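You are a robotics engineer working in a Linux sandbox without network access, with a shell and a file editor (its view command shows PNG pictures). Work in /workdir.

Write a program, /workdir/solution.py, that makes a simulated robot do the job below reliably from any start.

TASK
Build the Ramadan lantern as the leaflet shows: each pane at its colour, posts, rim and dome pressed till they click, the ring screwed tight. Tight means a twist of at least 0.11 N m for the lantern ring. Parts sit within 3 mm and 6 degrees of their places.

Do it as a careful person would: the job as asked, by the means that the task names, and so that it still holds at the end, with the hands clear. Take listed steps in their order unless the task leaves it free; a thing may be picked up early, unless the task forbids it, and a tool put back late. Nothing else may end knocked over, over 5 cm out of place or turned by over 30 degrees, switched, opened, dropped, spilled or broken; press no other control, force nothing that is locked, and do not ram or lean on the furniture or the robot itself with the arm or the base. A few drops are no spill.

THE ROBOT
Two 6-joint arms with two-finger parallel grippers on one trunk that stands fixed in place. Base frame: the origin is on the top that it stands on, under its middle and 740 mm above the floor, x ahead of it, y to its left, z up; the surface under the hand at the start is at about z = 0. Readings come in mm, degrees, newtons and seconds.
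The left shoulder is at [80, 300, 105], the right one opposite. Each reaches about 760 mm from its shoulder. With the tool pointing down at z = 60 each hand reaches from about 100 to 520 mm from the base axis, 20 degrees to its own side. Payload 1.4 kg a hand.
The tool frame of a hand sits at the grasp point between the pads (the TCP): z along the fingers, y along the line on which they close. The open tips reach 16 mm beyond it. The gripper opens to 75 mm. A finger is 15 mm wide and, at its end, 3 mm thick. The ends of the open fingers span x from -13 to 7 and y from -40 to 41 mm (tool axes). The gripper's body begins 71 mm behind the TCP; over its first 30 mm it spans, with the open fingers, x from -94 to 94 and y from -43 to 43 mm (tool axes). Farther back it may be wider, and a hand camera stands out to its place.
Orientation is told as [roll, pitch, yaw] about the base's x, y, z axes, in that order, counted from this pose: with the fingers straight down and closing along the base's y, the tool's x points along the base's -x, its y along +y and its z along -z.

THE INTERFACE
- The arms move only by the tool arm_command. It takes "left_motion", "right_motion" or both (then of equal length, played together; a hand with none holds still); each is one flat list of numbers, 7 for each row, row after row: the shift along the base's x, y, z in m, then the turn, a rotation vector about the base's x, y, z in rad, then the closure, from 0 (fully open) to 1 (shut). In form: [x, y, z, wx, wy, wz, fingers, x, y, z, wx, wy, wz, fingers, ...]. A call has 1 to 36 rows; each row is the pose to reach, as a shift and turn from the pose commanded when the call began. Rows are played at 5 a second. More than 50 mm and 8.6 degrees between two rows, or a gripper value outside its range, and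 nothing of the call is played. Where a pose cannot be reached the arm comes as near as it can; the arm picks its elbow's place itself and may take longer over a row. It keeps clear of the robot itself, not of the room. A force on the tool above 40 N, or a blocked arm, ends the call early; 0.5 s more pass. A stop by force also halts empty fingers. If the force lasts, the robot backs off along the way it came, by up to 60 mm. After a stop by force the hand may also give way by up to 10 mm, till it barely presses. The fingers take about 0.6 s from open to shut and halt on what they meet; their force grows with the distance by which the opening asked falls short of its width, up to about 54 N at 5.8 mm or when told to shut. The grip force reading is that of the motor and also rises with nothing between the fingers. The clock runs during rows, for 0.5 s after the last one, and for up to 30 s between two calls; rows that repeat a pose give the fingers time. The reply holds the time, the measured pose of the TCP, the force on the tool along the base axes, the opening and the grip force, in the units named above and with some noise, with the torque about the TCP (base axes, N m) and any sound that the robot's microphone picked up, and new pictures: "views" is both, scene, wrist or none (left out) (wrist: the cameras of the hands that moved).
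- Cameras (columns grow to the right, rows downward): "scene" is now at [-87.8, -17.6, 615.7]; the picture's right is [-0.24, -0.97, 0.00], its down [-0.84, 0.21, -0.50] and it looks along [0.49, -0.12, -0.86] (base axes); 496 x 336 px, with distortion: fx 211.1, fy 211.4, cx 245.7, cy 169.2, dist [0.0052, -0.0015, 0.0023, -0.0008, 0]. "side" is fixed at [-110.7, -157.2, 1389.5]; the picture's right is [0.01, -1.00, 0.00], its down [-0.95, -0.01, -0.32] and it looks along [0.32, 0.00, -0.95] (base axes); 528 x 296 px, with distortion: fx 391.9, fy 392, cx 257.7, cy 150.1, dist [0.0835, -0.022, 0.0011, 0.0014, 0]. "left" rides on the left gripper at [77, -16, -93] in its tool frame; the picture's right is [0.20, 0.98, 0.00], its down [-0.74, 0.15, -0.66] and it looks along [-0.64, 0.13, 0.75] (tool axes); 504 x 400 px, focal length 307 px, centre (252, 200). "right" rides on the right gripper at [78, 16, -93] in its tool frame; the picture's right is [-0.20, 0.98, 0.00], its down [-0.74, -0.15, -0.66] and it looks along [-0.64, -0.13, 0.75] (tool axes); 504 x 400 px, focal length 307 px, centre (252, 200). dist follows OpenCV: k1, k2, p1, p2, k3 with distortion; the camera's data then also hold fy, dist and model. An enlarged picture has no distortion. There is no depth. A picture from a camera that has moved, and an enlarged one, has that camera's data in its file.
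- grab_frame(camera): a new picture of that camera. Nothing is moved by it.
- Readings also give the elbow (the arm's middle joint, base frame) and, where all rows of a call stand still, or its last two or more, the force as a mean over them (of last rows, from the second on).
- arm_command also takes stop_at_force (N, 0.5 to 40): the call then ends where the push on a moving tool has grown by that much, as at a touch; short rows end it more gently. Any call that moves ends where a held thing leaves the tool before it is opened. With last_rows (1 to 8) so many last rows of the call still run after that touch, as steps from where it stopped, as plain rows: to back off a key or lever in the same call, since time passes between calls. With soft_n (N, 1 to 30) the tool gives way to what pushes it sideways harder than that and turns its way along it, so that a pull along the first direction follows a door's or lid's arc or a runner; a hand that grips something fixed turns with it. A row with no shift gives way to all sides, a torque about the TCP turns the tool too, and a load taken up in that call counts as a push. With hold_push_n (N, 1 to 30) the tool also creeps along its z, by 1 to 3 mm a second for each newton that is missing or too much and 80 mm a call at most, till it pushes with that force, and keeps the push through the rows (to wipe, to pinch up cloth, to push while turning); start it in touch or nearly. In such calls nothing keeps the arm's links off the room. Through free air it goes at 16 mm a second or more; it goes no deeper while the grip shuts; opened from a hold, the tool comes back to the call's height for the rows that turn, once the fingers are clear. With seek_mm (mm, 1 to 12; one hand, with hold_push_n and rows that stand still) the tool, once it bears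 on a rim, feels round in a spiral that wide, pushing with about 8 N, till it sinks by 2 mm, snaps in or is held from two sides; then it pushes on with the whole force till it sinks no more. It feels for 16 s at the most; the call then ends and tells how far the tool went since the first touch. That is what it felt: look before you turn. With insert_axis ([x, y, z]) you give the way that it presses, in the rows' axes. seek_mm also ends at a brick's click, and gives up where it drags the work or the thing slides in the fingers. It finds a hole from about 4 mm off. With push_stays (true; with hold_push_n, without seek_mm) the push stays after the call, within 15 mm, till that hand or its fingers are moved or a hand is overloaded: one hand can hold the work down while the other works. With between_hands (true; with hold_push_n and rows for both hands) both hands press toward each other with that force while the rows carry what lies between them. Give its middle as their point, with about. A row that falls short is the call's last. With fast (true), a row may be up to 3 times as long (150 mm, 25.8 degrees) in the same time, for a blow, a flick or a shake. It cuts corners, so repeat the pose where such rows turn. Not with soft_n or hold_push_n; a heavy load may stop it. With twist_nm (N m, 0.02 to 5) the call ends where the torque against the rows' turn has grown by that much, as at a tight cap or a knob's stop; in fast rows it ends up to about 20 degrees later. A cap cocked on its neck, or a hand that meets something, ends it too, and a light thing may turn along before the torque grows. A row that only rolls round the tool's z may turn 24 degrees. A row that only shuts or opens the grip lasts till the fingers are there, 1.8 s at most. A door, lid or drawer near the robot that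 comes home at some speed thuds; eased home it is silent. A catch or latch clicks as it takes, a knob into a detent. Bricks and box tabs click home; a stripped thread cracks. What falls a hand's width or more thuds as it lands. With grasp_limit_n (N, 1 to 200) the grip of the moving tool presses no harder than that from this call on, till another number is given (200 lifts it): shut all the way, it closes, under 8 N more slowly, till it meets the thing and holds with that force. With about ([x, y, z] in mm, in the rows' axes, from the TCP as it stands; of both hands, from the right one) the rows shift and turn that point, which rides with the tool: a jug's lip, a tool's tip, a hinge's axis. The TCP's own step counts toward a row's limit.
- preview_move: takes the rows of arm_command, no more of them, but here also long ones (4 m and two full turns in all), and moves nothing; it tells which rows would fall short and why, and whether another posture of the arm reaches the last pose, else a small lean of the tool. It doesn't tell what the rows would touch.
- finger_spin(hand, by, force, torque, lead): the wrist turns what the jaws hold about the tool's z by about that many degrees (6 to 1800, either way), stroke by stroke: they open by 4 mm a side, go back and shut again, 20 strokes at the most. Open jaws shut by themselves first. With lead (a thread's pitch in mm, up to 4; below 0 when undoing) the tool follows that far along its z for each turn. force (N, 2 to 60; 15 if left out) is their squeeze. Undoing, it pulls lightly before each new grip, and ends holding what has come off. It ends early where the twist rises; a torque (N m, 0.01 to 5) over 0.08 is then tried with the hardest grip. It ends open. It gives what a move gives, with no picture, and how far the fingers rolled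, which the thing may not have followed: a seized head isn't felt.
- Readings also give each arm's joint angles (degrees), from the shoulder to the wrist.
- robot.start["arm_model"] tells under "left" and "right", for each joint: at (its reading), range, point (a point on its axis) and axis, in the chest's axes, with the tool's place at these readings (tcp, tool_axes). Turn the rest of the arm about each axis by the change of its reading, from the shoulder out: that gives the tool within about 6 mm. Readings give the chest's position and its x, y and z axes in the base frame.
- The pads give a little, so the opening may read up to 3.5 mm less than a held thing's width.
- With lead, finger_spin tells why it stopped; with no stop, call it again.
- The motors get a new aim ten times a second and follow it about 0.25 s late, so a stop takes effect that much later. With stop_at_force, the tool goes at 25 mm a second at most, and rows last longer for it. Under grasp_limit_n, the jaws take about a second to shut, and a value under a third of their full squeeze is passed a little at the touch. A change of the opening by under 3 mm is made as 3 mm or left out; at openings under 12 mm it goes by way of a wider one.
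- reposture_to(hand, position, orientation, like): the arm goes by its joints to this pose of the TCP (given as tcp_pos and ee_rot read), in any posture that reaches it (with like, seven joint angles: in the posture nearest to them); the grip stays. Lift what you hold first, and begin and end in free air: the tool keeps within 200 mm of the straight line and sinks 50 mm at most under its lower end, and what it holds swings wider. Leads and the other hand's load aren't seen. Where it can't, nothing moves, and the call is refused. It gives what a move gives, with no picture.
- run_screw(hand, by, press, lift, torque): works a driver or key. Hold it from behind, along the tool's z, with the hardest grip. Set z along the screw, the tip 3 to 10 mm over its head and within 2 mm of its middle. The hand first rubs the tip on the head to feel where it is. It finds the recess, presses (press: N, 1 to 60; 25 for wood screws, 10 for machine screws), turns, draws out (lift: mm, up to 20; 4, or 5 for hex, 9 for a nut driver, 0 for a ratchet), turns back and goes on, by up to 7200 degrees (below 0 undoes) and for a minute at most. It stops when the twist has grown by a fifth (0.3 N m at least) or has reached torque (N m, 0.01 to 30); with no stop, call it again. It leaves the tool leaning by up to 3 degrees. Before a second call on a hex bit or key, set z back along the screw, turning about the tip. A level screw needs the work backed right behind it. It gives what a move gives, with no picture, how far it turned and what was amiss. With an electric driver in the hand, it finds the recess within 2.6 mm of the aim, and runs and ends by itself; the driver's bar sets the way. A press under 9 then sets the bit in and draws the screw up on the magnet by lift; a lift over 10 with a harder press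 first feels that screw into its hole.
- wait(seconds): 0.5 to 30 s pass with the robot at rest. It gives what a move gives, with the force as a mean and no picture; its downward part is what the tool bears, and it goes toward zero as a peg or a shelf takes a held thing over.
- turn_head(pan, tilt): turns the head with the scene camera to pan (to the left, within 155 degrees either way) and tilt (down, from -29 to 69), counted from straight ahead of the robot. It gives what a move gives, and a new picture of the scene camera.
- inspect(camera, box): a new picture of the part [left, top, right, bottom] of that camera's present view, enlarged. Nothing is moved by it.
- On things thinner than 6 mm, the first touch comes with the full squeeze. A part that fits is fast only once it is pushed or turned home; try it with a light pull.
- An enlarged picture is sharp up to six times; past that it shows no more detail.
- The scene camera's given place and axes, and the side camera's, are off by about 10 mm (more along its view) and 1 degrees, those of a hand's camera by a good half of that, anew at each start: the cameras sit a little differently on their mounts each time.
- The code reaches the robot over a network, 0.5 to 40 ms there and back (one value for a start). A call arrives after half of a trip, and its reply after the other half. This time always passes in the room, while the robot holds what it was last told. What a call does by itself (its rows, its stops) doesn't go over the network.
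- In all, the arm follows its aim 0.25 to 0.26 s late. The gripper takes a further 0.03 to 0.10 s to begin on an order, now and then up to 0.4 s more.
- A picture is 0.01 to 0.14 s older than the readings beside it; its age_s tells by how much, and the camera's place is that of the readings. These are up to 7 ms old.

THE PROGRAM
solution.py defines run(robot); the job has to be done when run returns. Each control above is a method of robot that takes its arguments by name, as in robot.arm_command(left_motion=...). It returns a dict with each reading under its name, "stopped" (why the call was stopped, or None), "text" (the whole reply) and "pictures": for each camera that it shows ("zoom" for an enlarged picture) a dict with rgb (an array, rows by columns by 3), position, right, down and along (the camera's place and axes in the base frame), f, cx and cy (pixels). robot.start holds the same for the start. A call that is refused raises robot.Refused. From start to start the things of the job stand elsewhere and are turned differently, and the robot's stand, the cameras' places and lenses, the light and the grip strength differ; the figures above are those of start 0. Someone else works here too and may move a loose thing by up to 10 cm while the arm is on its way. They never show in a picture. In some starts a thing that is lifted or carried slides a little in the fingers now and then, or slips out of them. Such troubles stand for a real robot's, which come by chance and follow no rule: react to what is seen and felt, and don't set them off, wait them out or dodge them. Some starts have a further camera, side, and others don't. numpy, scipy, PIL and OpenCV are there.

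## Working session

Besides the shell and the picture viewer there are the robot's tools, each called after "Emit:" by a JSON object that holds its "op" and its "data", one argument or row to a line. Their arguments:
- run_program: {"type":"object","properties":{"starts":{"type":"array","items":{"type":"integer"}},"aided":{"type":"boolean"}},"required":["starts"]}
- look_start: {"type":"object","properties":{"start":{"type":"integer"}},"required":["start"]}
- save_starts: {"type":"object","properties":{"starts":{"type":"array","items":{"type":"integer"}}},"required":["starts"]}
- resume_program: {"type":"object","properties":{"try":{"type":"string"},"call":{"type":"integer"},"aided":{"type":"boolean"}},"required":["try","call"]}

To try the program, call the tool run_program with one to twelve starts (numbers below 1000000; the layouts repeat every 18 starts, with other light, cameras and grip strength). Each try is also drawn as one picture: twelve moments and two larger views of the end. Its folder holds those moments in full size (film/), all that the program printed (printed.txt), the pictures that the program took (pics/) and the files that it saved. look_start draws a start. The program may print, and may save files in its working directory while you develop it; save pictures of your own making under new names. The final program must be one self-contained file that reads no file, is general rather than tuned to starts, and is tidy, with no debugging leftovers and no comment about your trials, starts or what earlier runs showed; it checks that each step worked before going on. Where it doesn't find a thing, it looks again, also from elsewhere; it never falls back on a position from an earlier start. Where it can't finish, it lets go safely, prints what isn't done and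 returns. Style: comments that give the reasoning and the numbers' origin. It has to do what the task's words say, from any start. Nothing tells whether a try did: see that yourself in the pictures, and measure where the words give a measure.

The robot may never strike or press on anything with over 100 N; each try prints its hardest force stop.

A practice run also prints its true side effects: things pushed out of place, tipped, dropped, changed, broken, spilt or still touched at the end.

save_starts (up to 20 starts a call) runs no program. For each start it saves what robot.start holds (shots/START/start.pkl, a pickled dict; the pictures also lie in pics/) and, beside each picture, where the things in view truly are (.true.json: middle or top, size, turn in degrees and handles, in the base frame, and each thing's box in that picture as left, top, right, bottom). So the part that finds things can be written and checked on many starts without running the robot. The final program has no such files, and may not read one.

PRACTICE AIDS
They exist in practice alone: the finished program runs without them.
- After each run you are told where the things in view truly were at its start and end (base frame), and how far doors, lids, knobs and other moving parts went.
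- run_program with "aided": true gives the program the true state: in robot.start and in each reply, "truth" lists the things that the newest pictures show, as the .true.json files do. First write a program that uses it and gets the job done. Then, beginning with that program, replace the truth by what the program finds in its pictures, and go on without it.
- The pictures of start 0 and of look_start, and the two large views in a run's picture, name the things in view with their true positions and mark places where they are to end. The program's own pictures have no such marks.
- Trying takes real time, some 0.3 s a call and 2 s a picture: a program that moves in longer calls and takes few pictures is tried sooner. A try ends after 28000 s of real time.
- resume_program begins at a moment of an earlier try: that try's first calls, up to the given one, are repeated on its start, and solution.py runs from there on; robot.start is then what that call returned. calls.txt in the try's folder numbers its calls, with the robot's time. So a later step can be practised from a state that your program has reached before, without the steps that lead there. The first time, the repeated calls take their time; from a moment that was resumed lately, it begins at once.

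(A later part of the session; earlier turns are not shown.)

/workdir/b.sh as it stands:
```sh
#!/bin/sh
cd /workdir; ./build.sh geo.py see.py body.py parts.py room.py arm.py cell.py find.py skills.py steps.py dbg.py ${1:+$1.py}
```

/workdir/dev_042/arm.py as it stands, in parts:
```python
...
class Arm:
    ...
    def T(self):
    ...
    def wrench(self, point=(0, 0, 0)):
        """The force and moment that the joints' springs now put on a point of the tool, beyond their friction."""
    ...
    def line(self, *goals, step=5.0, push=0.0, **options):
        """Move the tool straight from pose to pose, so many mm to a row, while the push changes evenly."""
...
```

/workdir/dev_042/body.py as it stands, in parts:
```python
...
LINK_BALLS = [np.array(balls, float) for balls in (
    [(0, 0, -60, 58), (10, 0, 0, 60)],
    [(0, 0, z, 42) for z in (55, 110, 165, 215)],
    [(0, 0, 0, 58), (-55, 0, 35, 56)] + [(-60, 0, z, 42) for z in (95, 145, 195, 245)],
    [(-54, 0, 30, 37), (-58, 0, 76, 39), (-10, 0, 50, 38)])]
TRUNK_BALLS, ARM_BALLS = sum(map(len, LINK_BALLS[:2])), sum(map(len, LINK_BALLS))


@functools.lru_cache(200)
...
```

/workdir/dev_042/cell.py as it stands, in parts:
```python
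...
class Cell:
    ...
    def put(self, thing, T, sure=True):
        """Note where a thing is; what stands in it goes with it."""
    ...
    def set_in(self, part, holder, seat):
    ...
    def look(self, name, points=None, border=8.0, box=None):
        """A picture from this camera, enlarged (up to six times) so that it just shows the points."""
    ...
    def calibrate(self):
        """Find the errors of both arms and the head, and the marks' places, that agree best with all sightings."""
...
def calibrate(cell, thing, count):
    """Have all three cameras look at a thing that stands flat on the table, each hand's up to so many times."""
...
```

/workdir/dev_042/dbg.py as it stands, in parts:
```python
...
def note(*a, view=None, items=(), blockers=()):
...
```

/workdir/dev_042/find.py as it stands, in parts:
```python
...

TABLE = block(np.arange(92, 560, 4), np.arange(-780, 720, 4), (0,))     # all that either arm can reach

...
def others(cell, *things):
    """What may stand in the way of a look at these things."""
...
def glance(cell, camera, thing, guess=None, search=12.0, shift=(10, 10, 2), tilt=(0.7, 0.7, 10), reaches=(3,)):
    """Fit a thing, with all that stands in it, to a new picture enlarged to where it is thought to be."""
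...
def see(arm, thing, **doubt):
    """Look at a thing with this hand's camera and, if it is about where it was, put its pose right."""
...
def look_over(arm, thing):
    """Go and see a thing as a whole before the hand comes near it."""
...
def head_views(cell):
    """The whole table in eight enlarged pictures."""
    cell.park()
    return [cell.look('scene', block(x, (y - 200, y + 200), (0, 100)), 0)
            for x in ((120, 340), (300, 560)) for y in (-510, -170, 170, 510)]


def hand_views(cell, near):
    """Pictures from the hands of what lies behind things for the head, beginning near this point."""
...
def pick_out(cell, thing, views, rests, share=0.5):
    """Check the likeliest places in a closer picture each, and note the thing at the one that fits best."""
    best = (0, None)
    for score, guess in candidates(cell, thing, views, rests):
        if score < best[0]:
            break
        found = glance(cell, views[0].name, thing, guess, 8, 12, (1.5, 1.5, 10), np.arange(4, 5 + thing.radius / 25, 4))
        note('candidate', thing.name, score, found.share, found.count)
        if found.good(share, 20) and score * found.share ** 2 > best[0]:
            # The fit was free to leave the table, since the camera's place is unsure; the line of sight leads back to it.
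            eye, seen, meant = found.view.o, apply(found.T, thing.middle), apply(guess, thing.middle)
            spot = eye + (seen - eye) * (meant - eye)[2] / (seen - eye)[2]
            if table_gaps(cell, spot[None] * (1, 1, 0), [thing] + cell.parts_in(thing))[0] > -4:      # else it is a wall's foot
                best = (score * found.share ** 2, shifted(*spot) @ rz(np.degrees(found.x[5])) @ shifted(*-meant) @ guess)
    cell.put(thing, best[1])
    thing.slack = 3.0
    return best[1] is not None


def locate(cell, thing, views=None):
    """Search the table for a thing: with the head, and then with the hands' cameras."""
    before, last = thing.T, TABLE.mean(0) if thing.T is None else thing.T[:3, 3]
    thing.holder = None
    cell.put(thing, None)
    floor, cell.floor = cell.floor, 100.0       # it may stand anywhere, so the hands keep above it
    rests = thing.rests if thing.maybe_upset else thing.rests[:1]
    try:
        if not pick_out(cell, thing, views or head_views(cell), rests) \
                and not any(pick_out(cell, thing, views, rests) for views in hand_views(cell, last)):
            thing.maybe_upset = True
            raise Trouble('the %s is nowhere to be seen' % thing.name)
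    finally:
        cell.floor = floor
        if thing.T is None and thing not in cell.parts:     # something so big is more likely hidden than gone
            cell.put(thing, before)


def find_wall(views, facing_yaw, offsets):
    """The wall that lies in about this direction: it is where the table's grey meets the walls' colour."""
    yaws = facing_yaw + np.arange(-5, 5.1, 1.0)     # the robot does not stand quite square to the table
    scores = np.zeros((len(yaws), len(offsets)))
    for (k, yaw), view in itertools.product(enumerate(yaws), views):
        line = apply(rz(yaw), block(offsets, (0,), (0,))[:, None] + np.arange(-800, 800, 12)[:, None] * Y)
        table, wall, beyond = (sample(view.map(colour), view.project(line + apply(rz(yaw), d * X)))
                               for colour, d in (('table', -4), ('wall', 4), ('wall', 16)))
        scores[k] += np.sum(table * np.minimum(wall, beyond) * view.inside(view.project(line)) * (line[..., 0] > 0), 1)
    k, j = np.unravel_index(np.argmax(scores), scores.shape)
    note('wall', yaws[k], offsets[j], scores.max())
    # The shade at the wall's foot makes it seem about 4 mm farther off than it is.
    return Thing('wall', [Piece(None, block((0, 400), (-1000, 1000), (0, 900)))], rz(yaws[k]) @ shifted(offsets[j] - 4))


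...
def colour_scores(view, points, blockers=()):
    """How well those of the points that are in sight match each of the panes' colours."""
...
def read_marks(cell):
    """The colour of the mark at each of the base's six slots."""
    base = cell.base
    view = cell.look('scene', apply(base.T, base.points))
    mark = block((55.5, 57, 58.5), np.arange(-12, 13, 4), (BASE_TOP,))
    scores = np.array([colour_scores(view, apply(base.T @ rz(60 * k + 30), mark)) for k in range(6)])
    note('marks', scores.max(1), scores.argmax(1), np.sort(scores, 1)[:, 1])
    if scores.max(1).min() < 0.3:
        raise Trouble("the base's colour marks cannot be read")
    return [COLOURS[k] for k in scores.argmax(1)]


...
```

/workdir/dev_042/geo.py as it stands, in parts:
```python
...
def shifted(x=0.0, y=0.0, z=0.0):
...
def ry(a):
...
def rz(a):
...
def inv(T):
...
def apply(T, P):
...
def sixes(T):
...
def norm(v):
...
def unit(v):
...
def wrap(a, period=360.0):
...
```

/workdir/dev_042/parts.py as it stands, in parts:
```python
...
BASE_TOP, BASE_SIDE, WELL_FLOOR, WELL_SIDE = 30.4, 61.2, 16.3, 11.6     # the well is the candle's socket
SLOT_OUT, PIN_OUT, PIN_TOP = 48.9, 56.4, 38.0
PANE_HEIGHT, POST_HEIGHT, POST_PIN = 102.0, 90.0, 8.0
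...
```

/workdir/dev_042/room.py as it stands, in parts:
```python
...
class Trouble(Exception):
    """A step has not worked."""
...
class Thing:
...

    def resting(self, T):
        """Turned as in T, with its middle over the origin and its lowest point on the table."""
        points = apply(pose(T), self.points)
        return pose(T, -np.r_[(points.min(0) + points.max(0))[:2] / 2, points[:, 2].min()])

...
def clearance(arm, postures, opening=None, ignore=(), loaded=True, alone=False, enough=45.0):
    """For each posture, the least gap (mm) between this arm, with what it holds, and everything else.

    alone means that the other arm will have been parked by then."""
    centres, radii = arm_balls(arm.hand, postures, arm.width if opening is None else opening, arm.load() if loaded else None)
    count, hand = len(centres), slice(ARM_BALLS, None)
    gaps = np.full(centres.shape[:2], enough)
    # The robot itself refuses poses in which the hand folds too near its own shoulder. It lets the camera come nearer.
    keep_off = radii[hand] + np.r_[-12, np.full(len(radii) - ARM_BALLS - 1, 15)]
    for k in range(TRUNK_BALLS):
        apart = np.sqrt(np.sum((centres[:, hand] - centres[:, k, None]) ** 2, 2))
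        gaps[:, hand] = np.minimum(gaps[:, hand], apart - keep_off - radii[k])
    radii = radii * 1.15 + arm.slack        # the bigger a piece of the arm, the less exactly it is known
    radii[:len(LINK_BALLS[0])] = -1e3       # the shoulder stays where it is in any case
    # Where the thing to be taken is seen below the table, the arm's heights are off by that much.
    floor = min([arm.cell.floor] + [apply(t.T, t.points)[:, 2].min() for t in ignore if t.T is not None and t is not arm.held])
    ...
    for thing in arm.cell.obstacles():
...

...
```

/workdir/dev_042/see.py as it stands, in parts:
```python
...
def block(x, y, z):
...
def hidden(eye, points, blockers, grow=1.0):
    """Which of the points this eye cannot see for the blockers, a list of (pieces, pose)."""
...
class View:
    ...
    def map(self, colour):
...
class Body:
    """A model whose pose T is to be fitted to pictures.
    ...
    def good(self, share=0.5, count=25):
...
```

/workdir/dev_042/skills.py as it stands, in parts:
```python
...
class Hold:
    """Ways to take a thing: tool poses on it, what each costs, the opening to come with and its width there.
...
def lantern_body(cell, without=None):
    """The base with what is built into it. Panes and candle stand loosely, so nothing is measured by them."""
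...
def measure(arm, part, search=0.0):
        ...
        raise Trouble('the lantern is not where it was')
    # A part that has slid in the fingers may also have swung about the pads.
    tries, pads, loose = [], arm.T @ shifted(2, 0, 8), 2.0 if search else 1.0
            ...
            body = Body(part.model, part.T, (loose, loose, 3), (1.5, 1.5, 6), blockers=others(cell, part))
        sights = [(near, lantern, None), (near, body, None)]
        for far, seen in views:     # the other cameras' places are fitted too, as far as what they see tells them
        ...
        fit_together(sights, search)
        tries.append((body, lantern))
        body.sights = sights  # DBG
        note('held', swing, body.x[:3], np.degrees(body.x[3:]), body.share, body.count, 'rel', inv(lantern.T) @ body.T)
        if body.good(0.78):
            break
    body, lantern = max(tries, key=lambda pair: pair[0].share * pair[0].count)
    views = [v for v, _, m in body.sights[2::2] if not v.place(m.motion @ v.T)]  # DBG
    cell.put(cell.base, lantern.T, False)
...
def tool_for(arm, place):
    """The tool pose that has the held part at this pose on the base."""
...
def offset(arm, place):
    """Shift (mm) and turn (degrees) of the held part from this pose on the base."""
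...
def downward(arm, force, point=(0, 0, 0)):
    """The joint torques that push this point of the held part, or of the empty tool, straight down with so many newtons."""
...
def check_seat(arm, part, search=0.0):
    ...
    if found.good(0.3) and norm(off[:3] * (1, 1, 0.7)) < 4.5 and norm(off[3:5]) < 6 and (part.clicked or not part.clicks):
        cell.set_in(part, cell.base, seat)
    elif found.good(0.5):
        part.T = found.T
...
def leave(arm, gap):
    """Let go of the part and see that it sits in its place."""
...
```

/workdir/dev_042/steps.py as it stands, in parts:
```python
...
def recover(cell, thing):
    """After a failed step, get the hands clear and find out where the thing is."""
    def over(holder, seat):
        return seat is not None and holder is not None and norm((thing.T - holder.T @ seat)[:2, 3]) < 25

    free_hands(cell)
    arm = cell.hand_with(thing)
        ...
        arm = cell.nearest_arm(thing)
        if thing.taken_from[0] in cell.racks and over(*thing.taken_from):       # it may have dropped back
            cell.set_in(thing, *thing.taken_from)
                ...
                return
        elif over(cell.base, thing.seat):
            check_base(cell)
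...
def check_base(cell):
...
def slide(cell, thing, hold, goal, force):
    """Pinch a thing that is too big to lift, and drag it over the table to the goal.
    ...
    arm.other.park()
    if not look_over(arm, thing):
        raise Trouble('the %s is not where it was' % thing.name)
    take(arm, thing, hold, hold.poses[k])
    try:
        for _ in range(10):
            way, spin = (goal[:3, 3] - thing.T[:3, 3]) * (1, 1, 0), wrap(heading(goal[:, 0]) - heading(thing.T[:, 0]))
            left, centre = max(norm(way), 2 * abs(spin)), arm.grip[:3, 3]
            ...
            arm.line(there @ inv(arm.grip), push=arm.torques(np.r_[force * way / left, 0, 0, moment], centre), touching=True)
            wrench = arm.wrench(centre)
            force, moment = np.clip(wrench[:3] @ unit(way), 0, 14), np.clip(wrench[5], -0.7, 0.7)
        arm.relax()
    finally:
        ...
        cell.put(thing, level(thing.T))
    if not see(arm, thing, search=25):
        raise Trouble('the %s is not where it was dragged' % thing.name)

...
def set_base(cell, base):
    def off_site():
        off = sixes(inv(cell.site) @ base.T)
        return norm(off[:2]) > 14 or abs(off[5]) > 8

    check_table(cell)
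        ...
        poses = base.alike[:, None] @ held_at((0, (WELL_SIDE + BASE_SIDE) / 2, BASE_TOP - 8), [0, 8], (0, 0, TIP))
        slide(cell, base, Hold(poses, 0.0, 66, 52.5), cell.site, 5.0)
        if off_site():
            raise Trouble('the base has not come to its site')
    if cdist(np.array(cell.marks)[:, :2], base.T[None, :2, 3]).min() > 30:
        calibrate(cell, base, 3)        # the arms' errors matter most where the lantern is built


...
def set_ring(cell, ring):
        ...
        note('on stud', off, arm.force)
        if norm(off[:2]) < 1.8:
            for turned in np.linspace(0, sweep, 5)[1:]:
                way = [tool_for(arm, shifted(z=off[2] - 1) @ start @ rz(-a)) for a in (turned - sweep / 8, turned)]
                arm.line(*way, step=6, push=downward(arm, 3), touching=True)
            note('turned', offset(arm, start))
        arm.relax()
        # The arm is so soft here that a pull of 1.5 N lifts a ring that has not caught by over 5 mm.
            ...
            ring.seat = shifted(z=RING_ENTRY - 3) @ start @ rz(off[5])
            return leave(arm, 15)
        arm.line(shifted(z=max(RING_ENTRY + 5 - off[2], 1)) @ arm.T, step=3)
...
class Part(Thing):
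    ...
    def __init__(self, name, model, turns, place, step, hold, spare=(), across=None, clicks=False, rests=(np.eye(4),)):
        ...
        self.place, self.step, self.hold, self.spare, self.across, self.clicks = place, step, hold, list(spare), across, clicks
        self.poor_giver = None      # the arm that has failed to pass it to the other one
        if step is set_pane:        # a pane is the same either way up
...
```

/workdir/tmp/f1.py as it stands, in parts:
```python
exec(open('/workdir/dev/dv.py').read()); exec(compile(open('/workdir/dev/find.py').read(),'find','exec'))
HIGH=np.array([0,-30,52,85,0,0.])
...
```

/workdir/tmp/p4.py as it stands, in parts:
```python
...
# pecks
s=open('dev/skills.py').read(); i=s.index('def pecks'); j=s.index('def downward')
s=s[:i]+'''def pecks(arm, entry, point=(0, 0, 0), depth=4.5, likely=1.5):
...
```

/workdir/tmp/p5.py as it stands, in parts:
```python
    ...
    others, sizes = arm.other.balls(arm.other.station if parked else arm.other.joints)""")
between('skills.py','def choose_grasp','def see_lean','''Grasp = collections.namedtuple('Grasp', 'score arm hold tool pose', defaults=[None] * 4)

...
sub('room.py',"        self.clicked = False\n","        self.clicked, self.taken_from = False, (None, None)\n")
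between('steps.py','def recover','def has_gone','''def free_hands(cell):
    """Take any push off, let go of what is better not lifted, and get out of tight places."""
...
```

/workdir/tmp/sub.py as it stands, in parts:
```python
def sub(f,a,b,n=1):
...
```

```bash
cd /workdir && for d in runs/03[5-9]_* runs/04*; do [ -f $d/log.txt ] && awk -v d=${d##*/} '/^c[0-9]+ grasp ring/{g=$0; n=0} g&&/at grasp/{a=$0} g&&/ closed /{cl=$3} g&&/left the tool/&&/TEXT/{print d, substr(g,1,60), substr(a,6,45), cl, "DROP"; g=""} g&&/(see (left|right) ring|hover|range)/&&cl{print d, substr(g,1,60), substr(a,6,45), cl, "ok"; g=""; cl=""} !g{cl=""}' $d/log.txt; done | sed 's/_start/ /' | cut -c1-150; grep -l "left the tool" runs/0[34]*/log.txt | while read f; do echo $f $(grep -E 'TROUBLE.*left the tool' $f | cut -d' ' -f1,3,4); done
```

```text
039 36 c1060 grasp ring 20.50 right [-0 -12.2 9.6 180 85 -90.] [-16  at grasp [-0.83 -0.5 -1.06 0.55 0.04 -0.07]  20.90 ok
039 53 c864 grasp ring 40.85 right [0 -11 4.7 0 78 90.] [-4.3 14.2  at grasp [0.37 0.38 -0.63 0.12 0.05 -0.3]  21.00 ok
039 53 c879 grasp ring 36.12 right [-0 -12.5 8.5 -90 90 0.] [5.9 18 at grasp [-0.79 0.65 -0.2 0.22 -0.4 -0.09]  21.00 DROP
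039 53 c904 grasp ring 34.60 right [-0 -12.5 8.5 -90 90 0.] [4.4 19 at grasp [-0.28 0.04 0.23 0.03 -0.07 -0.02]  21.00 ok
041 56 c806 grasp ring 40.53 right [0 -10.6 2.7 0 -78 -90.] [-50.6  at grasp [0.42 -0.96 -0.74 -0.01 -0.07 -0.27] 20.80 ok
041 56 c822 grasp ring 34.61 right [-0 -12.5 8.5 -90 90 0.] [-73.8  at grasp [-0.51 -0 0.59 -0.07 0.01 0.27]  20.80 ok
041 62 c793 grasp ring 39.33 right [-0 -12.5 8.5 -90 90 0.] [-40.3  at grasp [0.48 -0.66 -0.25 -0.06 0.14 0.06]  21.00 ok
041 64 c989 grasp ring 32.31 right [-0 -12.5 8.5 -90 90 0.] [-49 21 at grasp [-0.27 -0.31 -0.98 0.03 -0.32 -0.14] 21.00 ok
041 66 c798 grasp ring 36.80 right [-0 -12.5 8.5 -90 90 0.] [-42.8  at grasp [3.7 -0.6 -2.1 -0.1 1.3 0.1]  21.10 ok
042 73 c789 grasp ring right [0 -10.6 2.7 0 -78 -90.] [-26.6 15.2 1 at grasp [-0.66 1.45 -1.37 -0.08 -0.28 -0.31] 21.10 ok
042 73 c805 grasp ring right [-0 -12.5 8.5 -90 90 0.] [-44.1 -5.8 1 at grasp [0.48 -0.2 -0.54 -0.31 0.23 0.23]  21.10 ok
042 76 c833 grasp ring right [-0 -12.5 8.5 -90 90 0.] [5.9 -17.2 14 at grasp [0.04 0.32 -0.53 0.29 -0.1 0.17]  21.00 ok
042 77 c808 grasp ring right [0 -11 4.7 0 78 90.] [-59.8 16.1 109.1 at grasp [0.25 1.15 0.65 -0.35 0.04 0.11]  20.90 ok
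042 77 c823 grasp ring right [-0 -12.5 8.5 -90 90 0.] [-60.2 18 110 at grasp [2.2 -0.2 -0.6 -0 -0 0.2]  21.00 ok
042 79 c831 grasp ring right [-0 -10.9 12.6 180 70 -90.] [-13.9 12  at grasp [0.24 0.24 0.83 0.02 0.2 0.07]  21.10 ok
042 80 c768 grasp ring right [-0 -12.5 8.5 -90 90 0.] [-40.1 5.3 12 at grasp [0.42 0.19 1.1 -0.05 0.13 -0.48]  21.00 ok
042 82 c773 grasp ring right [-0 -12.5 8.5 -90 90 0.] [-48.6 20.6 1 at grasp [-0.44 0.27 -0.33 -0.25 -0.58 -0.09] 21.10 ok
042 83 c814 grasp ring right [-0 -12.5 8.5 -90 90 0.] [-51.5 -4.6 1 at grasp [-0.35 -0.61 0.63 0.29 -0.16 -0.22]  20.90 ok
042 85 c943 grasp ring right [-0 -11 5.6 180 -87 90.] [-34 2.9 124. at grasp [0.43 -0.75 0.14 0 0.08 0.13]  21.10 ok
042 85 c961 grasp ring left [-0 -12.5 8.5 -90 90 0.] [-71.2 -16.5 1 at grasp [0.09 -0.39 0.23 0.24 -0.14 0.38]  21.10 ok
042 86 c826 grasp ring right [-0 -10.9 12.6 180 70 -90.] [-8.4 -3.5 at grasp [-0.13 0.57 -0.09 -0.05 0.19 -0.31]  21.20 ok
042 87 c809 grasp ring right [-0 -10.8 8.4 180 -72 90.] [-33.4 11.2 at grasp [1.33 -0.04 0.01 0.29 -0.11 -0.02]  21.10 DROP
042 87 c836 grasp ring right [-0 -10.3 1.9 0 63 90.] [-28.7 23 99.2 at grasp [-1.7 0.6 -3 -0.2 -0.2 0.2]  21.10 DROP
042 87 c861 grasp ring right [-0 -12.5 8.5 -90 90 0.] [-27.8 20.1 1 at grasp [2.6 0.5 0.4 -0.1 0.4 0.2]  20.70 ok
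042 88 c789 grasp ring right [-0 -10.3 1.9 0 63 90.] [-48.1 26.2 93 at grasp [0.57 -0.31 1.29 -0.07 0.12 -0.07]  21.10 ok
042 88 c804 grasp ring right [-0 -12.5 8.5 -90 90 0.] [-60.6 17.9 1 at grasp [-0.14 -0.39 -0.2 -0.08 0.12 0.26]  21.10 ok
042 89 c822 grasp ring right [0 -10.6 2.7 0 -78 -90.] [-19.4 6.3 12 at grasp [-0.54 0.05 -0.18 -0.14 -0.09 -0.13] 21.10 ok
042 89 c838 grasp ring right [-0 -12.5 8.5 -90 90 0.] [-49.8 -5.5 1 at grasp [0.02 0.2 -0.69 -0.32 -0.32 -0.05]  21.10 ok
runs/037_start12/log.txt
runs/039_start49/log.txt c1123 post the
runs/039_start53/log.txt c887 ring the
runs/041_start65/log.txt c815 rim the
runs/042_start85/log.txt c560 post the
runs/042_start87/log.txt c818 ring the c845 ring the
```

```bash
cd /workdir && grep -E '^c(73[5-9]|74[0-9]|75[0-2]) ' runs/042_start88/log.txt | cut -c1-150 | tail -24; echo; grep -E '^c(41[0-9]|42[0-9]) ' runs/042_start79/log.txt | cut -c1-150 | tail -24; echo; grep -h ' LEFT ' runs/042_*/log.txt | python -c "
import sys,re,collections,numpy as np
D=collections.defaultdict(list)
for l in sys.stdin:
    m=re.match(r'c\d+ LEFT (.*?) \[(.*)\] (\S+) (\S+)',l); v=np.array(m[2].split(),float); D[m[1].split()[-1]].append((float(m[3]),np.linalg.norm(v[:3]*(1,1,.7)),np.linalg.norm(v[3:5]),float(m[4])))
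for k,v in D.items():
    v=np.array(v); print(k,len(v),'share',np.sort(v[:,0])[:5],'off',np.sort(v[:,1])[-5:].round(1),'tilt',np.sort(v[:,2])[-4:].round(1),'n',np.sort(v[:,3])[:3])"
```

```text
c737   TEXT ['heard: snap'] 
c737 press 34 True [2.4 0.1 -0.4 -0.4 -1.3 -0.] [-0.8 4.1 32.3] 23.00 
c741 lantern [1.74 -0.96 0.61] [0.1 0.11 -0.22] 0.95 39 2.01 
c742   far scene [-0.39 -1.41 0.2] 0.84 163 
c742 held 0 [0.05 0.98 -1.43] [-1.1 -0.3 5.] 0.11 25 rel [-1.9 -5.7 121 -1 -0.2 64.8] 
c742    #343@741
c742    #344@742
c742 LEFT dome [-5.9 -1.2 -5.4 -1 -0.2 4.8] 0.11 25 
c742 TROUBLE dome the dome is not seen in its place confirm:1867 < leave:1872 < set_dome:2230 < set_part:2465 < guarded:2584 
c742 ===== set_part dome 1 1034.80 
c743 see scene base [235 25.4 0.1 -0 0.5 2.9] [-1.93 -0.33 -0.54 -0.11 0.23 0.23] 0.71 164 #345@743
c743 route 22.00 100 1 3 
c746 lantern [0.57 0.04 -0.38] [-0.05 0.1 -0.06] 0.98 85 0.82 
c747   far scene [-0.89 -1.41 0.14] 0.86 152 
c747 held 0 [0.35 1.6 -1.61] [-0.04 -0.1 -0.16] 0.92 320 rel [-0.1 -0.1 125.8 -0 -0.1 59.7] 
c747    #346@746
c747    #347@747
c747 LEFT dome [-0.17 0.02 -0.57 -0.01 -0.15 -0.3] 0.92 320 
c747 ===== set_part crown 0 1045.20 
c748 see scene base [235.5 25.3 -0.8 -0.1 0.4 2.8] [-0.39 -1.51 -0.39 -0.11 0.16 0.01] 0.84 293 #348@748
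c749 see scene crown [286.9 -426.5 0.7 0 -0.2 -49.5] [-0.25 -1.83 0.65 0.01 -0.15 0.] 1.00 58 #349@749
c750 see scene ring [320.2 -588.2 14 -102 0.2 161.5] [1.74 -0.93 1.35 0.03 0.4 0.33] 0.76 206 #350@750
c752 see right crown [285.5 -427.2 1.6 -0.3 -0.1 -49.5] [-0.7 -3.3 1.6 -0.3 -0.1 0.] 1.00 119 #351@752
c752 grasp crown right [-6.7 0 20.1 180 35 180.] [-27.4 -21.8 150.4 16.5 -4.3 -5.6] 

c417 held 0 [-0.3 0.3 -10.3] [-1.29 -0.07 -1.95] 0.64 82 rel [-42 24.6 6.9 -2.1 -0.4 -121.9] 
c417    #190@415
c417    #191@416
c417    #192@417
c417 LEFT green pane [-0.3 0.2 -9.4 -2.1 -0.4 -1.9] 0.64 82 
c417 TROUBLE green pane the green pane is not seen in its place confirm:1867 < leave:1872 < set_pane:2173 < set_part:2465 < guarded:2584 
c417 ===== set_part green pane 1 630.70 
c418 see scene base [190.3 -10.6 0.2 -0.6 -0.1 -7.6] [-2.2 -0.3 -0.6 -0.3 0.4 -0.1] 0.82 136 #193@418
c418 route 22.00 100 1 3 
c420 lantern [0.07 0.7 0.48] [-0.36 0.17 0.45] 0.88 183 0.03 
c421   far scene [-2.3 -0.3 -0.2] 0.87 169 
c422   far right [-0.9 0.95 1.4] 0.84 177 
c422 held 0 [-0.2 0.12 1.16] [-2.9 -0.3 0.] 0.94 152 rel [-42.5 24.6 17.4 -2.4 -0 -120.2] 
c422    #194@420
c422    #195@421
c422    #196@422
c422 LEFT green pane [-0.1 -0.2 1.1 -2.4 -0 -0.2] 0.94 152 
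c422 ===== set_part post 0 635.80 
c423 see scene base [190.3 -10.5 -0.5 -0 0.5 -7.6] [-2.4 -0.3 -0.9 0.3 0.4 -0.3] 0.66 236 #197@423
c424 see scene rim [326.7 75.2 0 -0 0 39.4] [-0.06 -0.14 0 -0 0 -0.21] 0.61 11 #198@424
c425 see scene dome [327.5 -331.3 -2 -0.3 0.3 -25.1] [0.89 -1.66 -1.98 -0.27 0.29 -0.09] 0.93 272 #199@425
c426 see scene crown [361.1 -494.8 0.6 -0 -0.2 -48.7] [-0.94 -1.56 0.55 -0.01 -0.2 0.] 1.00 61 #200@426
c427 see scene ring [149.1 -355.6 13 -102 0 -93.3] [-0.24 0.44 -0.72 -0.04 0.88 0.23] 0.94 51 #201@427
c427 ===== pull post rack 0 635.80 

candle 12 share [0.75 0.84 0.86 0.88 0.89] off [0.5 0.6 0.7 0.8 0.9] tilt [0.5 0.5 0.5 0.5] n [ 94. 104. 121.]
pane 73 share [0.58 0.64 0.74 0.74 0.75] off [1.4 1.7 3.8 3.8 6.6] tilt [2.7 2.9 3.  3.2] n [41. 46. 56.]
post 73 share [0.   0.63 0.63 0.64 0.68] off [1.5 1.6 1.7 1.7 2. ] tilt [0.9 0.9 1.3 1.4] n [ 0. 33. 45.]
rim 12 share [0.82 0.82 0.83 0.84 0.84] off [0.9 0.9 1.  1.1 1.2] tilt [0.4 0.6 0.7 0.7] n [299. 410. 459.]
dome 13 share [0.11 0.79 0.84 0.84 0.84] off [0.5 0.5 0.5 2.6 7.1] tilt [0.3 0.4 0.5 1. ] n [ 25. 213. 259.]
crown 12 share [0.72 0.78 0.78 0.79 0.8 ] off [0.6 0.6 0.7 0.7 0.9] tilt [0.4 0.5 0.6 0.7] n [109. 114. 115.]
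ring 13 share [0.18 0.18 0.67 0.69 0.7 ] off [0.5 0.6 0.7 0.8 1. ] tilt [0.7 0.9 1.6 1.9] n [ 83.  93. 289.]
```

```bash
cd /workdir && cat > tmp/fin.py <<'E'
import sys,glob,ast,numpy as np
R=[];TT=[]
for d in sorted(glob.glob('/workdir/runs/%s_start*'%sys.argv[1])):
    L=[l for l in open(d+'/truth.txt').read().split('\n') if l]; T=ast.literal_eval(L[-1][L[-1].index('['):])
    posts=np.array([t[1] for t in T if t[0]=='lantern post' and t[1][2]>70]); b=[t for t in T if t[0]=='lantern base'][0]
    c=np.mean([t[1][:2] for t in T if t[0] in('lantern base','lantern rim','lantern post')],0) if len(posts)==6 else np.array(b[1][:2])
    r=[]
    for t in T:
        if t[0].endswith('pane') and t[1][2]>60:
            v=np.array(t[1][:2])-c; a=np.degrees(np.arctan2(v[1],v[0])); da=(a-b[2]-30+30)%60-30; r.append(np.hypot(*v).round(1)); TT.append(np.radians(da)*49)
    R+=r; print(d[-2:],*r,[(t[0][8:],t[1][2]) for t in T if t[0][8:] in('ring','dome')])
print(np.histogram(R,np.arange(45,53,.5))); print(np.round(np.sort(TT)[[0,1,2,-3,-2,-1]],1))
E
python tmp/fin.py 042; python - <<'E'
import ast
for l in open('/workdir/runs/042_start88/truth.txt').read().split('\n')[-2:-1]:
    for t in ast.literal_eval(l[l.index('['):]): print(t)
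E
```

```text
73 48.0 51.0 51.0 48.0 47.9 48.0 []
76 48.1 48.4 48.0 48.5 48.7 48.2 []
77 46.2 48.1 48.2 48.2 45.9 45.8 []
79 45.9 48.1 48.2 45.5 45.5 45.5 []
80 48.9 49.1 46.0 48.6 45.1 48.6 []
82 48.3 48.3 48.7 48.6 45.9 47.7 []
83 48.4 45.8 45.6 48.6 48.7 46.3 []
85 51.0 45.8 48.8 51.1 48.5 48.3 []
86 45.7 48.7 45.4 48.3 45.4 45.9 []
87 48.6 48.9 51.0 48.1 48.6 48.3 []
88 50.9 51.1 48.2 48.4 48.5 48.0 []
89 48.5 48.3 48.4 48.6 48.8 48.7 []
(array([ 3, 12,  3,  0,  0,  2, 24, 20,  1,  0,  0,  1,  6,  0,  0]), array([45. , 45.5, 46. , 46.5, 47. , 47.5, 48. , 48.5, 49. , 49.5, 50. ,
       50.5, 51. , 51.5, 52. , 52.5]))
[-1.2 -1.  -0.9  0.6  0.7  1. ]
('lantern base', [226.0, 30.0, 19.0], -116.0, [154.0, 133.0, 38.0])
('lantern candle', [225.0, 30.0, 45.0], -32.0, [22.0, 22.0, 58.0])
('red pane', [271.0, 7.0, 67.0], -116.0, [42.0, 4.0, 102.0])
('green pane', [183.0, 2.0, 67.0], -56.0, [42.0, 4.0, 102.0])
('blue pane', [228.0, -18.0, 67.0], 4.0, [42.0, 4.0, 102.0])
('red pane', [182.0, 51.0, 67.0], -116.0, [42.0, 4.0, 102.0])
('green pane', [266.0, 57.0, 67.0], -56.0, [42.0, 4.0, 102.0])
('blue pane', [222.0, 78.0, 67.0], 3.0, [42.0, 4.0, 102.0])
('lantern crown', [225.0, 30.0, 208.0], 85.0, [34.0, 34.0, 12.0])
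('lantern post', [194.0, 77.0, 79.0], -118.0, [11.0, 11.0, 98.0])
('lantern post', [250.0, 80.0, 79.0], -86.0, [11.0, 11.0, 98.0])
('lantern post', [170.0, 26.0, 79.0], -56.0, [11.0, 11.0, 98.0])
('lantern post', [281.0, 34.0, 79.0], -32.0, [11.0, 11.0, 98.0])
('lantern post', [201.0, -20.0, 79.0], -55.0, [11.0, 11.0, 98.0])
('lantern post', [257.0, -16.0, 79.0], -85.0, [11.0, 11.0, 98.0])
('lantern rim', [226.0, 30.0, 128.0], -176.0, [138.0, 120.0, 16.0])
```

```bash
cd /workdir && for d in runs/042_*; do python - $d <<'E'
import sys,re,numpy as np
L=open(sys.argv[1]+'/log.txt').read().split('\n'); out=[]; low=None
for l in L:
    m=re.match(r'c\d+ lowered \[(.*?)\] \[(.*?)\]',l)
    if m: low=np.array(m[1].split(),float); f=np.array(m[2].split(),float)
    m=re.match(r'c\d+ LEFT \w+ pane \[(.*)\]',l)
    if m: v=np.array(m[1].split(),float); out.append('(y%+.1f r%+.1f f%.0f > %+.1f)'%(low[1],low[3],np.hypot(*f[:2]),v[3]))
print(sys.argv[1][-2:],*out)
E
done
```

```text
73 (y-1.1 r-0.1 f1 > -0.3) (y-0.6 r-0.1 f2 > -0.5) (y+0.8 r+0.2 f1 > +0.3) (y-1.5 r-0.2 f0 > -0.6) (y-1.3 r-0.5 f1 > -0.9) (y+0.0 r+0.1 f1 > -1.0)
76 (y+0.8 r+0.2 f2 > +0.3) (y-0.5 r-0.1 f1 > -0.1) (y+1.4 r-0.0 f1 > -2.3) (y-0.3 r+0.1 f1 > -0.4) (y-1.9 r-0.3 f2 > +2.1) (y+0.9 r+0.8 f1 > -0.4)
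77 (y+1.6 r+0.7 f0 > +3.2) (y-2.6 r-0.5 f3 > +0.1) (y-0.1 r+0.0 f1 > +2.9) (y-0.1 r+0.0 f1 > -2.6) (y-1.6 r-0.4 f1 > +2.3) (y+1.1 r+0.2 f2 > +0.2)
79 (y-2.0 r-0.2 f2 > +1.8) (y-1.0 r-0.4 f2 > +2.7) (y+0.9 r+0.0 f1 > -1.0) (y-1.6 r-0.4 f1 > -0.9) (y-1.5 r-0.3 f1 > +1.0) (y-2.1 r-0.2 f1 > -2.1) (y-2.1 r-0.2 f1 > -2.4)
80 (y+0.8 r+0.5 f1 > +1.3) (y-1.1 r-0.3 f2 > -0.1) (y+0.4 r+0.0 f2 > -0.1) (y-0.0 r+0.1 f2 > +1.1) (y-0.8 r-0.4 f1 > +2.9) (y+1.3 r+0.5 f2 > -1.5)
82 (y+0.2 r-0.2 f1 > +0.7) (y-1.9 r-0.4 f1 > +1.4) (y-0.7 r-0.2 f1 > +1.2) (y-0.9 r-0.1 f2 > +2.3) (y-0.2 r-0.4 f1 > +0.4) (y-0.5 r-0.2 f1 > +0.2)
83 (y+0.5 r+0.5 f1 > +2.2) (y+0.6 r-0.3 f1 > -0.1) (y+0.6 r+0.2 f1 > +1.2) (y-2.8 r-0.8 f2 > -0.8) (y-1.1 r-0.3 f1 > +1.2) (y+1.4 r+0.3 f1 > -1.2)
85 (y-0.5 r-0.3 f2 > -0.0) (y-0.3 r+0.2 f3 > -0.4) (y-0.3 r+0.0 f2 > -1.7) (y-0.6 r-0.1 f2 > +0.2) (y-0.2 r+0.2 f1 > -1.8) (y-1.0 r+0.3 f2 > +0.2)
86 (y-0.4 r+0.1 f1 > +0.7) (y-0.1 r-0.1 f2 > +0.8) (y+0.2 r+0.2 f1 > -0.2) (y-0.8 r+0.1 f2 > -1.0) (y-1.6 r-0.7 f1 > +2.1) (y+1.4 r-0.0 f1 > -2.1)
87 (y-0.9 r+0.3 f2 > -0.4) (y+0.7 r-0.1 f2 > +1.5) (y-0.3 r-0.0 f1 > +2.7) (y-0.7 r+0.0 f1 > -2.0) (y-0.9 r-0.3 f1 > +0.3) (y-0.9 r-0.2 f2 > +0.5)
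88 (y-0.9 r+0.2 f2 > +0.2) (y+0.7 r+0.1 f1 > +1.2) (y-0.4 r-0.2 f1 > +1.6) (y+1.6 r+0.3 f2 > +0.4) (y+1.1 r+0.2 f0 > -0.2) (y-1.8 r-0.5 f1 > +0.3)
89 (y+1.5 r-0.0 f2 > +0.5) (y+1.3 r+0.6 f1 > +0.3) (y+0.7 r+0.3 f2 > -0.6) (y+0.4 r+0.2 f1 > +1.1) (y+0.8 r+0.1 f1 > +0.7) (y+1.1 r+0.1 f1 > -0.1)
```

```bash
cd /workdir && python - <<'E'
import sys; sys.path.insert(0,'tmp')
from sub import sub
sub('parts.py','SLOT_OUT, PIN_OUT, PIN_TOP = 48.9,','SLOT_OUT, PIN_OUT, PIN_TOP = 48.4,')
# slack along the arm
sub('room.py','''    radii = radii * 1.15 + arm.slack        # the bigger a piece of the arm, the less exactly it is known
''','''    radii = radii * 1.15 + arm.slack        # the bigger a piece of the arm, the less exactly it is known
    radii[:ELBOW_BALLS] -= 0.7 * arm.slack      # but the errors of the joints add up only toward the hand
''')
sub('body.py','''TRUNK_BALLS, ARM_BALLS = sum(map(len, LINK_BALLS[:2])), sum(map(len, LINK_BALLS))
''','''TRUNK_BALLS, ARM_BALLS = sum(map(len, LINK_BALLS[:2])), sum(map(len, LINK_BALLS))
ELBOW_BALLS = TRUNK_BALLS + 3
''')
# marks
sub('find.py','''    base = cell.base
    view = cell.look('scene', apply(base.T, base.points))
    mark = block((55.5, 57, 58.5), np.arange(-12, 13, 4), (BASE_TOP,))
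    scores = np.array([colour_scores(view, apply(base.T @ rz(60 * k + 30), mark)) for k in range(6)])
''','''    base, mark = glance(cell, 'scene', cell.base), block((55.5, 57, 58.5), np.arange(-12, 13, 4), (BASE_TOP,))
    scores = np.array([colour_scores(base.view, apply(base.T @ rz(60 * k + 30), mark)) for k in range(6)])
''')
# search
sub('find.py','TABLE = block(np.arange(92, 560, 4)','TABLE = block(np.arange(44, 560, 4)')
sub('find.py','for x in ((120, 340), (300, 560))','for x in ((70, 330), (300, 560))')
sub('find.py','''    cell.put(thing, best[1])
    thing.slack = 3.0
    return best[1] is not None
''','''    if best[1] is not None:
        cell.put(thing, best[1])
        thing.slack = 3.0
    return best[1] is not None
''')
s=open('dev/find.py').read()
a=s.index('def locate('); b=s.index('def find_wall')
s=s[:a]+'''def locate(cell, thing, views=None):
    """Search the table for a thing: with the head, and then with the hands' cameras.

    Meanwhile the hands keep clear of where it stood, since it may only be hidden."""
    last = TABLE.mean(0) if thing.T is None else thing.T[:3, 3]
    if last[2] > 15 and not thing.is_over(cell.base, thing.seat):       # it has fallen from there
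        thing.T = None
    thing.holder, rests = None, thing.rests if thing.maybe_upset else thing.rests[:1]
    floor, cell.floor = cell.floor, 100.0       # it may stand anywhere, so the hands keep above it
    try:
        if not pick_out(cell, thing, views or head_views(cell), rests) \\
                and not any(pick_out(cell, thing, views, rests) for views in hand_views(cell, last)):
            thing.maybe_upset = True
            raise Trouble('the %s is nowhere to be seen' % thing.name)
    finally:
        cell.floor = floor


'''+s[b:]
open('dev/find.py','w').write(s)
sub('room.py','''    def resting(self, T):''','''    def is_over(self, holder, seat):
        return holder is not None and seat is not None and norm((self.T - holder.T @ seat)[:2, 3]) < 25

    def resting(self, T):''')
sub('steps.py','''    def over(holder, seat):
        return seat is not None and holder is not None and norm((thing.T - holder.T @ seat)[:2, 3]) < 25

''','')
sub('steps.py','and over(*thing.taken_from):','and thing.is_over(*thing.taken_from):')
sub('steps.py','elif over(cell.base, thing.seat):','elif thing.is_over(cell.base, thing.seat):')
# drag
sub('steps.py','''        for _ in range(10):
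            way, spin''','''        for _ in range(14):
            way, spin''')
sub('steps.py','''            wrench = arm.wrench(centre)
            force, moment = np.clip(wrench[:3] @ unit(way), 0, 14), np.clip(wrench[5], -0.7, 0.7)
''','''            behind = (there - thing.T)[:3, 3] @ unit(way)       # the arm gives by about 8 mm for each newton here
            force, moment = np.clip(force + behind / 8, 0, 14), np.clip(arm.wrench(centre)[5], -0.7, 0.7)
''')
sub('steps.py','''    if not see(arm, thing, search=25):
        raise Trouble('the %s is not where it was dragged' ''' .rstrip(),'''    if not look_over(arm, thing):
        raise Trouble('the %s is not where it was dragged' '''.rstrip())
sub('steps.py','''        slide(cell, base, Hold(poses, 0.0, 66, 52.5), cell.site, 5.0)
        if off_site():
            raise Trouble('the base has not come to its site')
    if cdist(np.array(cell.marks)[:, :2], base.T[None, :2, 3]).min() > 30:
        calibrate(cell, base, 3)        # the arms' errors matter most where the lantern is built
''','''        slide(cell, base, Hold(poses, 0.0, 66, 52.5), cell.site, 6.0)
    if not off_site() and cdist(np.array(cell.marks)[:, :2], base.T[None, :2, 3]).min() > 30:
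        calibrate(cell, base, 3)        # the arms' errors matter most where the lantern is built
        check_base(cell)
    if off_site(2):
        raise Trouble('the base is not at its site')
''')
sub('steps.py','''    def off_site():
        off = sixes(inv(cell.site) @ base.T)
        return norm(off[:2]) > 14 or abs(off[5]) > 8
''','''    def off_site(leeway=1.0):
        off = sixes(inv(cell.site) @ base.T)
        return norm(off[:2]) > 14 * leeway or abs(wrap(off[5], 60)) > 8 * leeway
''')
sub('steps.py',"    if not off_site() and cdist","    if not off_site(1.6) and cdist")
sub('steps.py',"    if off_site(2):","    if off_site(1.6):")
E
grep -n "def has_gone" -A 12 dev/steps.py | head -5; grep -n "base.model\|marks" dev/steps.py
```

```text
43:def has_gone(cell, thing):
44-    """Whether the head has a good sight of the thing's place, and the thing is not there."""
45-    found = glance(cell, 'scene', thing, shift=(6, 6, 3))
46-    return found.shown > 30 and found.share < 0.3 or found.good(0.6) and norm((found.T - thing.T)[:3, 3]) > 10
47-
248:    if not off_site(1.6) and cdist(np.array(cell.marks)[:, :2], base.T[None, :2, 3]).min() > 30:
578:    marks = read_marks(cell)
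579:    for pane, slot in zip(cell.parts_in(cell.racks[0]), match_panes(cell, cell.racks[0], marks)):
580:        pane.name, pane.model = marks[slot] + ' pane', pane_model(marks[slot])
582:    base.model, cell.floor = base_model(marks), 0.0
```

```bash
cd /workdir && python - <<'E'
import sys; sys.path.insert(0,'tmp')
from sub import sub
sub('find.py','''    last = TABLE.mean(0) if thing.T is None else thing.T[:3, 3]
    if last[2]''','''    before, last = thing.T, TABLE.mean(0) if thing.T is None else thing.T[:3, 3]
    if last[2]''')
sub('find.py','''    finally:
        cell.floor = floor

''','''    finally:
        cell.floor = floor
    if before is not None and thing not in cell.parts and thing.T[:2, 0] @ before[:2, 0] < 0:
        cell.put(thing, thing.T @ rz(180))      # the base and the racks look much the same after half a turn

''')
s=open('dev/skills.py').read()
a=s.index("    # A part that has slid in the fingers may also have swung"); b=s.index("        sights = [(near, lantern, None), (near, body, None)]")
s=s[:a]+'''    # A part that has slid in the fingers may also have swung about the pads, and the ring may have spun on its stud.
    tries, pads, loose = [], arm.T @ shifted(2, 0, 8), 2.0 if search else 1.0
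    turns = [a for a in (3, 6, 9, 13, 18, 24, 31) if a <= 6 + 2 * search] if part is arm.held else (20, 40, 60, 80) * part.spins
    for swing in sorted([0, *turns, *np.negative(turns)], key=abs):
        lantern = lantern_body(cell, part)
        if part is arm.held:
            body = Body(part.model, pads @ ry(swing) @ inv(pads) @ part.T, loose * np.array([1.3, 0.4, 1.3]),
                        loose * np.array([0.5, 1.3, 0.5]), pads, others(cell, part))
        else:
            body = Body(part.model, part.T @ rz(swing), (loose, loose, 3), (1.5, 1.5, 6), blockers=others(cell, part))
'''+s[b:]
open('dev/skills.py','w').write(s)
sub('skills.py','''        tries.append((body, lantern))
''','''        tries.append((body.share * body.count * math.exp(-abs(swing) / (40 * loose) * (part is arm.held)), body, lantern))
''')
sub('skills.py','''        if body.good(0.78):
            break
    body, lantern = max(tries, key=lambda pair: pair[0].share * pair[0].count)
''','''        if body.good(0.78 if part is arm.held else 0.6):
            break
    _, body, lantern = max(tries, key=lambda entry: entry[0])
''')
sub('skills.py','''        cell.set_in(part, cell.base, seat)
    elif''','''        cell.set_in(part, cell.base, seat @ rz(off[5] * part.spins))
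    elif''')
sub('steps.py','''        self.poor_giver = None ''','''        self.spins = step is set_ring
        self.poor_giver = None ''')
sub('steps.py','''        if norm(off[:2]) < 1.8:
            for turned in np.linspace(0, sweep, 5)[1:]:
                way = [tool_for(arm, shifted(z=off[2] - 1) @ start @ rz(-a)) for a in (turned - sweep / 8, turned)]
                arm.line(*way, step=6, push=downward(arm, 3), touching=True)
            note('turned', offset(arm, start))
''','''        if norm(off[:2]) < 4:       # the turning also rubs it toward the middle, where it drops over the stud
            for turned in np.linspace(0, sweep, 5)[1:]:
                height = min(off[2], offset(arm, start)[2]) - 1
                way = [tool_for(arm, shifted(z=height) @ start @ rz(-a)) for a in (turned - sweep / 8, turned)]
                arm.line(*way, step=6, push=downward(arm, 3), touching=True)
            note('turned', offset(arm, start))
''')
sub('steps.py',"            return leave(arm, 15)","            return leave(arm, 30)       # wide enough to pass the loop")
E
grep -n "def set_ring" -A 42 dev/steps.py | tail -28; grep -h "   end \| stroke " runs/042_start79/log.txt | cut -c1-90 | sed -n '1,4p;38,60p'
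```

```text
389-        if norm(off[:2]) < 4:       # the turning also rubs it toward the middle, where it drops over the stud
390-            for turned in np.linspace(0, sweep, 5)[1:]:
391-                height = min(off[2], offset(arm, start)[2]) - 1
392-                way = [tool_for(arm, shifted(z=height) @ start @ rz(-a)) for a in (turned - sweep / 8, turned)]
393-                arm.line(*way, step=6, push=downward(arm, 3), touching=True)
394-            note('turned', offset(arm, start))
395-        arm.relax()
396-        # The arm is so soft here that a pull of 1.5 N lifts a ring that has not caught by over 5 mm.
397-        before = offset(arm, start)[2]
398-        arm.line(shifted(z=2) @ arm.T, step=1, push=downward(arm, -1.5), touching=True)
399-        rise = offset(arm, start)[2] - before
400-        measure(arm, ring)
401-        off = offset(arm, start)
402-        note('pulled', rise, off, arm.force)
403-        arm.relax()
404-        if rise < 2.5 and norm(off[:2]) < 2.5 and off[2] < RING_ENTRY - 0.5:
405-            ring.seat = shifted(z=RING_ENTRY - 3) @ start @ rz(off[5])
406-            return leave(arm, 30)       # wide enough to pass the loop
407-        arm.line(shifted(z=max(RING_ENTRY + 5 - off[2], 1)) @ arm.T, step=3)
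408-    raise Trouble("the ring's thread does not catch")
409-
410-
411-def tighten(cell, ring):
412-    """Screw the ring down in quarter turns, taking its loop by the faces and by the edges in turn."""
413-    def tool(yaw):
414-        return cell.base.T @ shifted(z=height) @ ring.place @ rz(yaw) @ grasp
415-
416-    def sweep(first, last, **options):
c929 stroke 0 6.39 -42.88 24.62 36.40 [-2.2 -0.7 0.5] 
c930    end 1.09 0.08 [0.3 -1.3 0.5] 36.40 False 
c934 stroke 1 6.32 -66.23 91.27 4.80 [0.65 1.01 -1.46] 
c935    end 0.70 0.08 [-0.1 -1.4 -0.2] 4.80 False 
c1026    end -0.33 0.05 [3.4 -0.2 -4.3] 36.70 False 
c1029 stroke 19 1.69 -247.83 89.67 4.40 [2.3 0.7 1.3] 
c1030    end -0.19 0.06 [2 -0.8 -1.1] 4.40 False 
c1033 stroke 20 1.44 -337.69 89.81 36.70 [1.51 0.35 0.25] 
c1034    end 0.34 0.01 [2.8 -0.8 -1.4] 36.70 False 
c1040 stroke 21 1.30 -65.93 91.57 4.40 [2.3 1.5 0.5] 
c1041    end -0.41 0.07 [2.9 -2.2 -0.1] 4.40 False 
c1044 stroke 22 1.04 -157.91 89.59 36.70 [3 -1 -0.8] 
c1045    end 0.06 0.08 [2.8 -0.6 -3.6] 36.70 False 
c1048 stroke 23 0.79 -247.44 90.06 4.80 [2.6 1.2 1.8] 
c1049    end 14.81 0.03 [0.5 -0.7 -0.6] 4.80 True 
```

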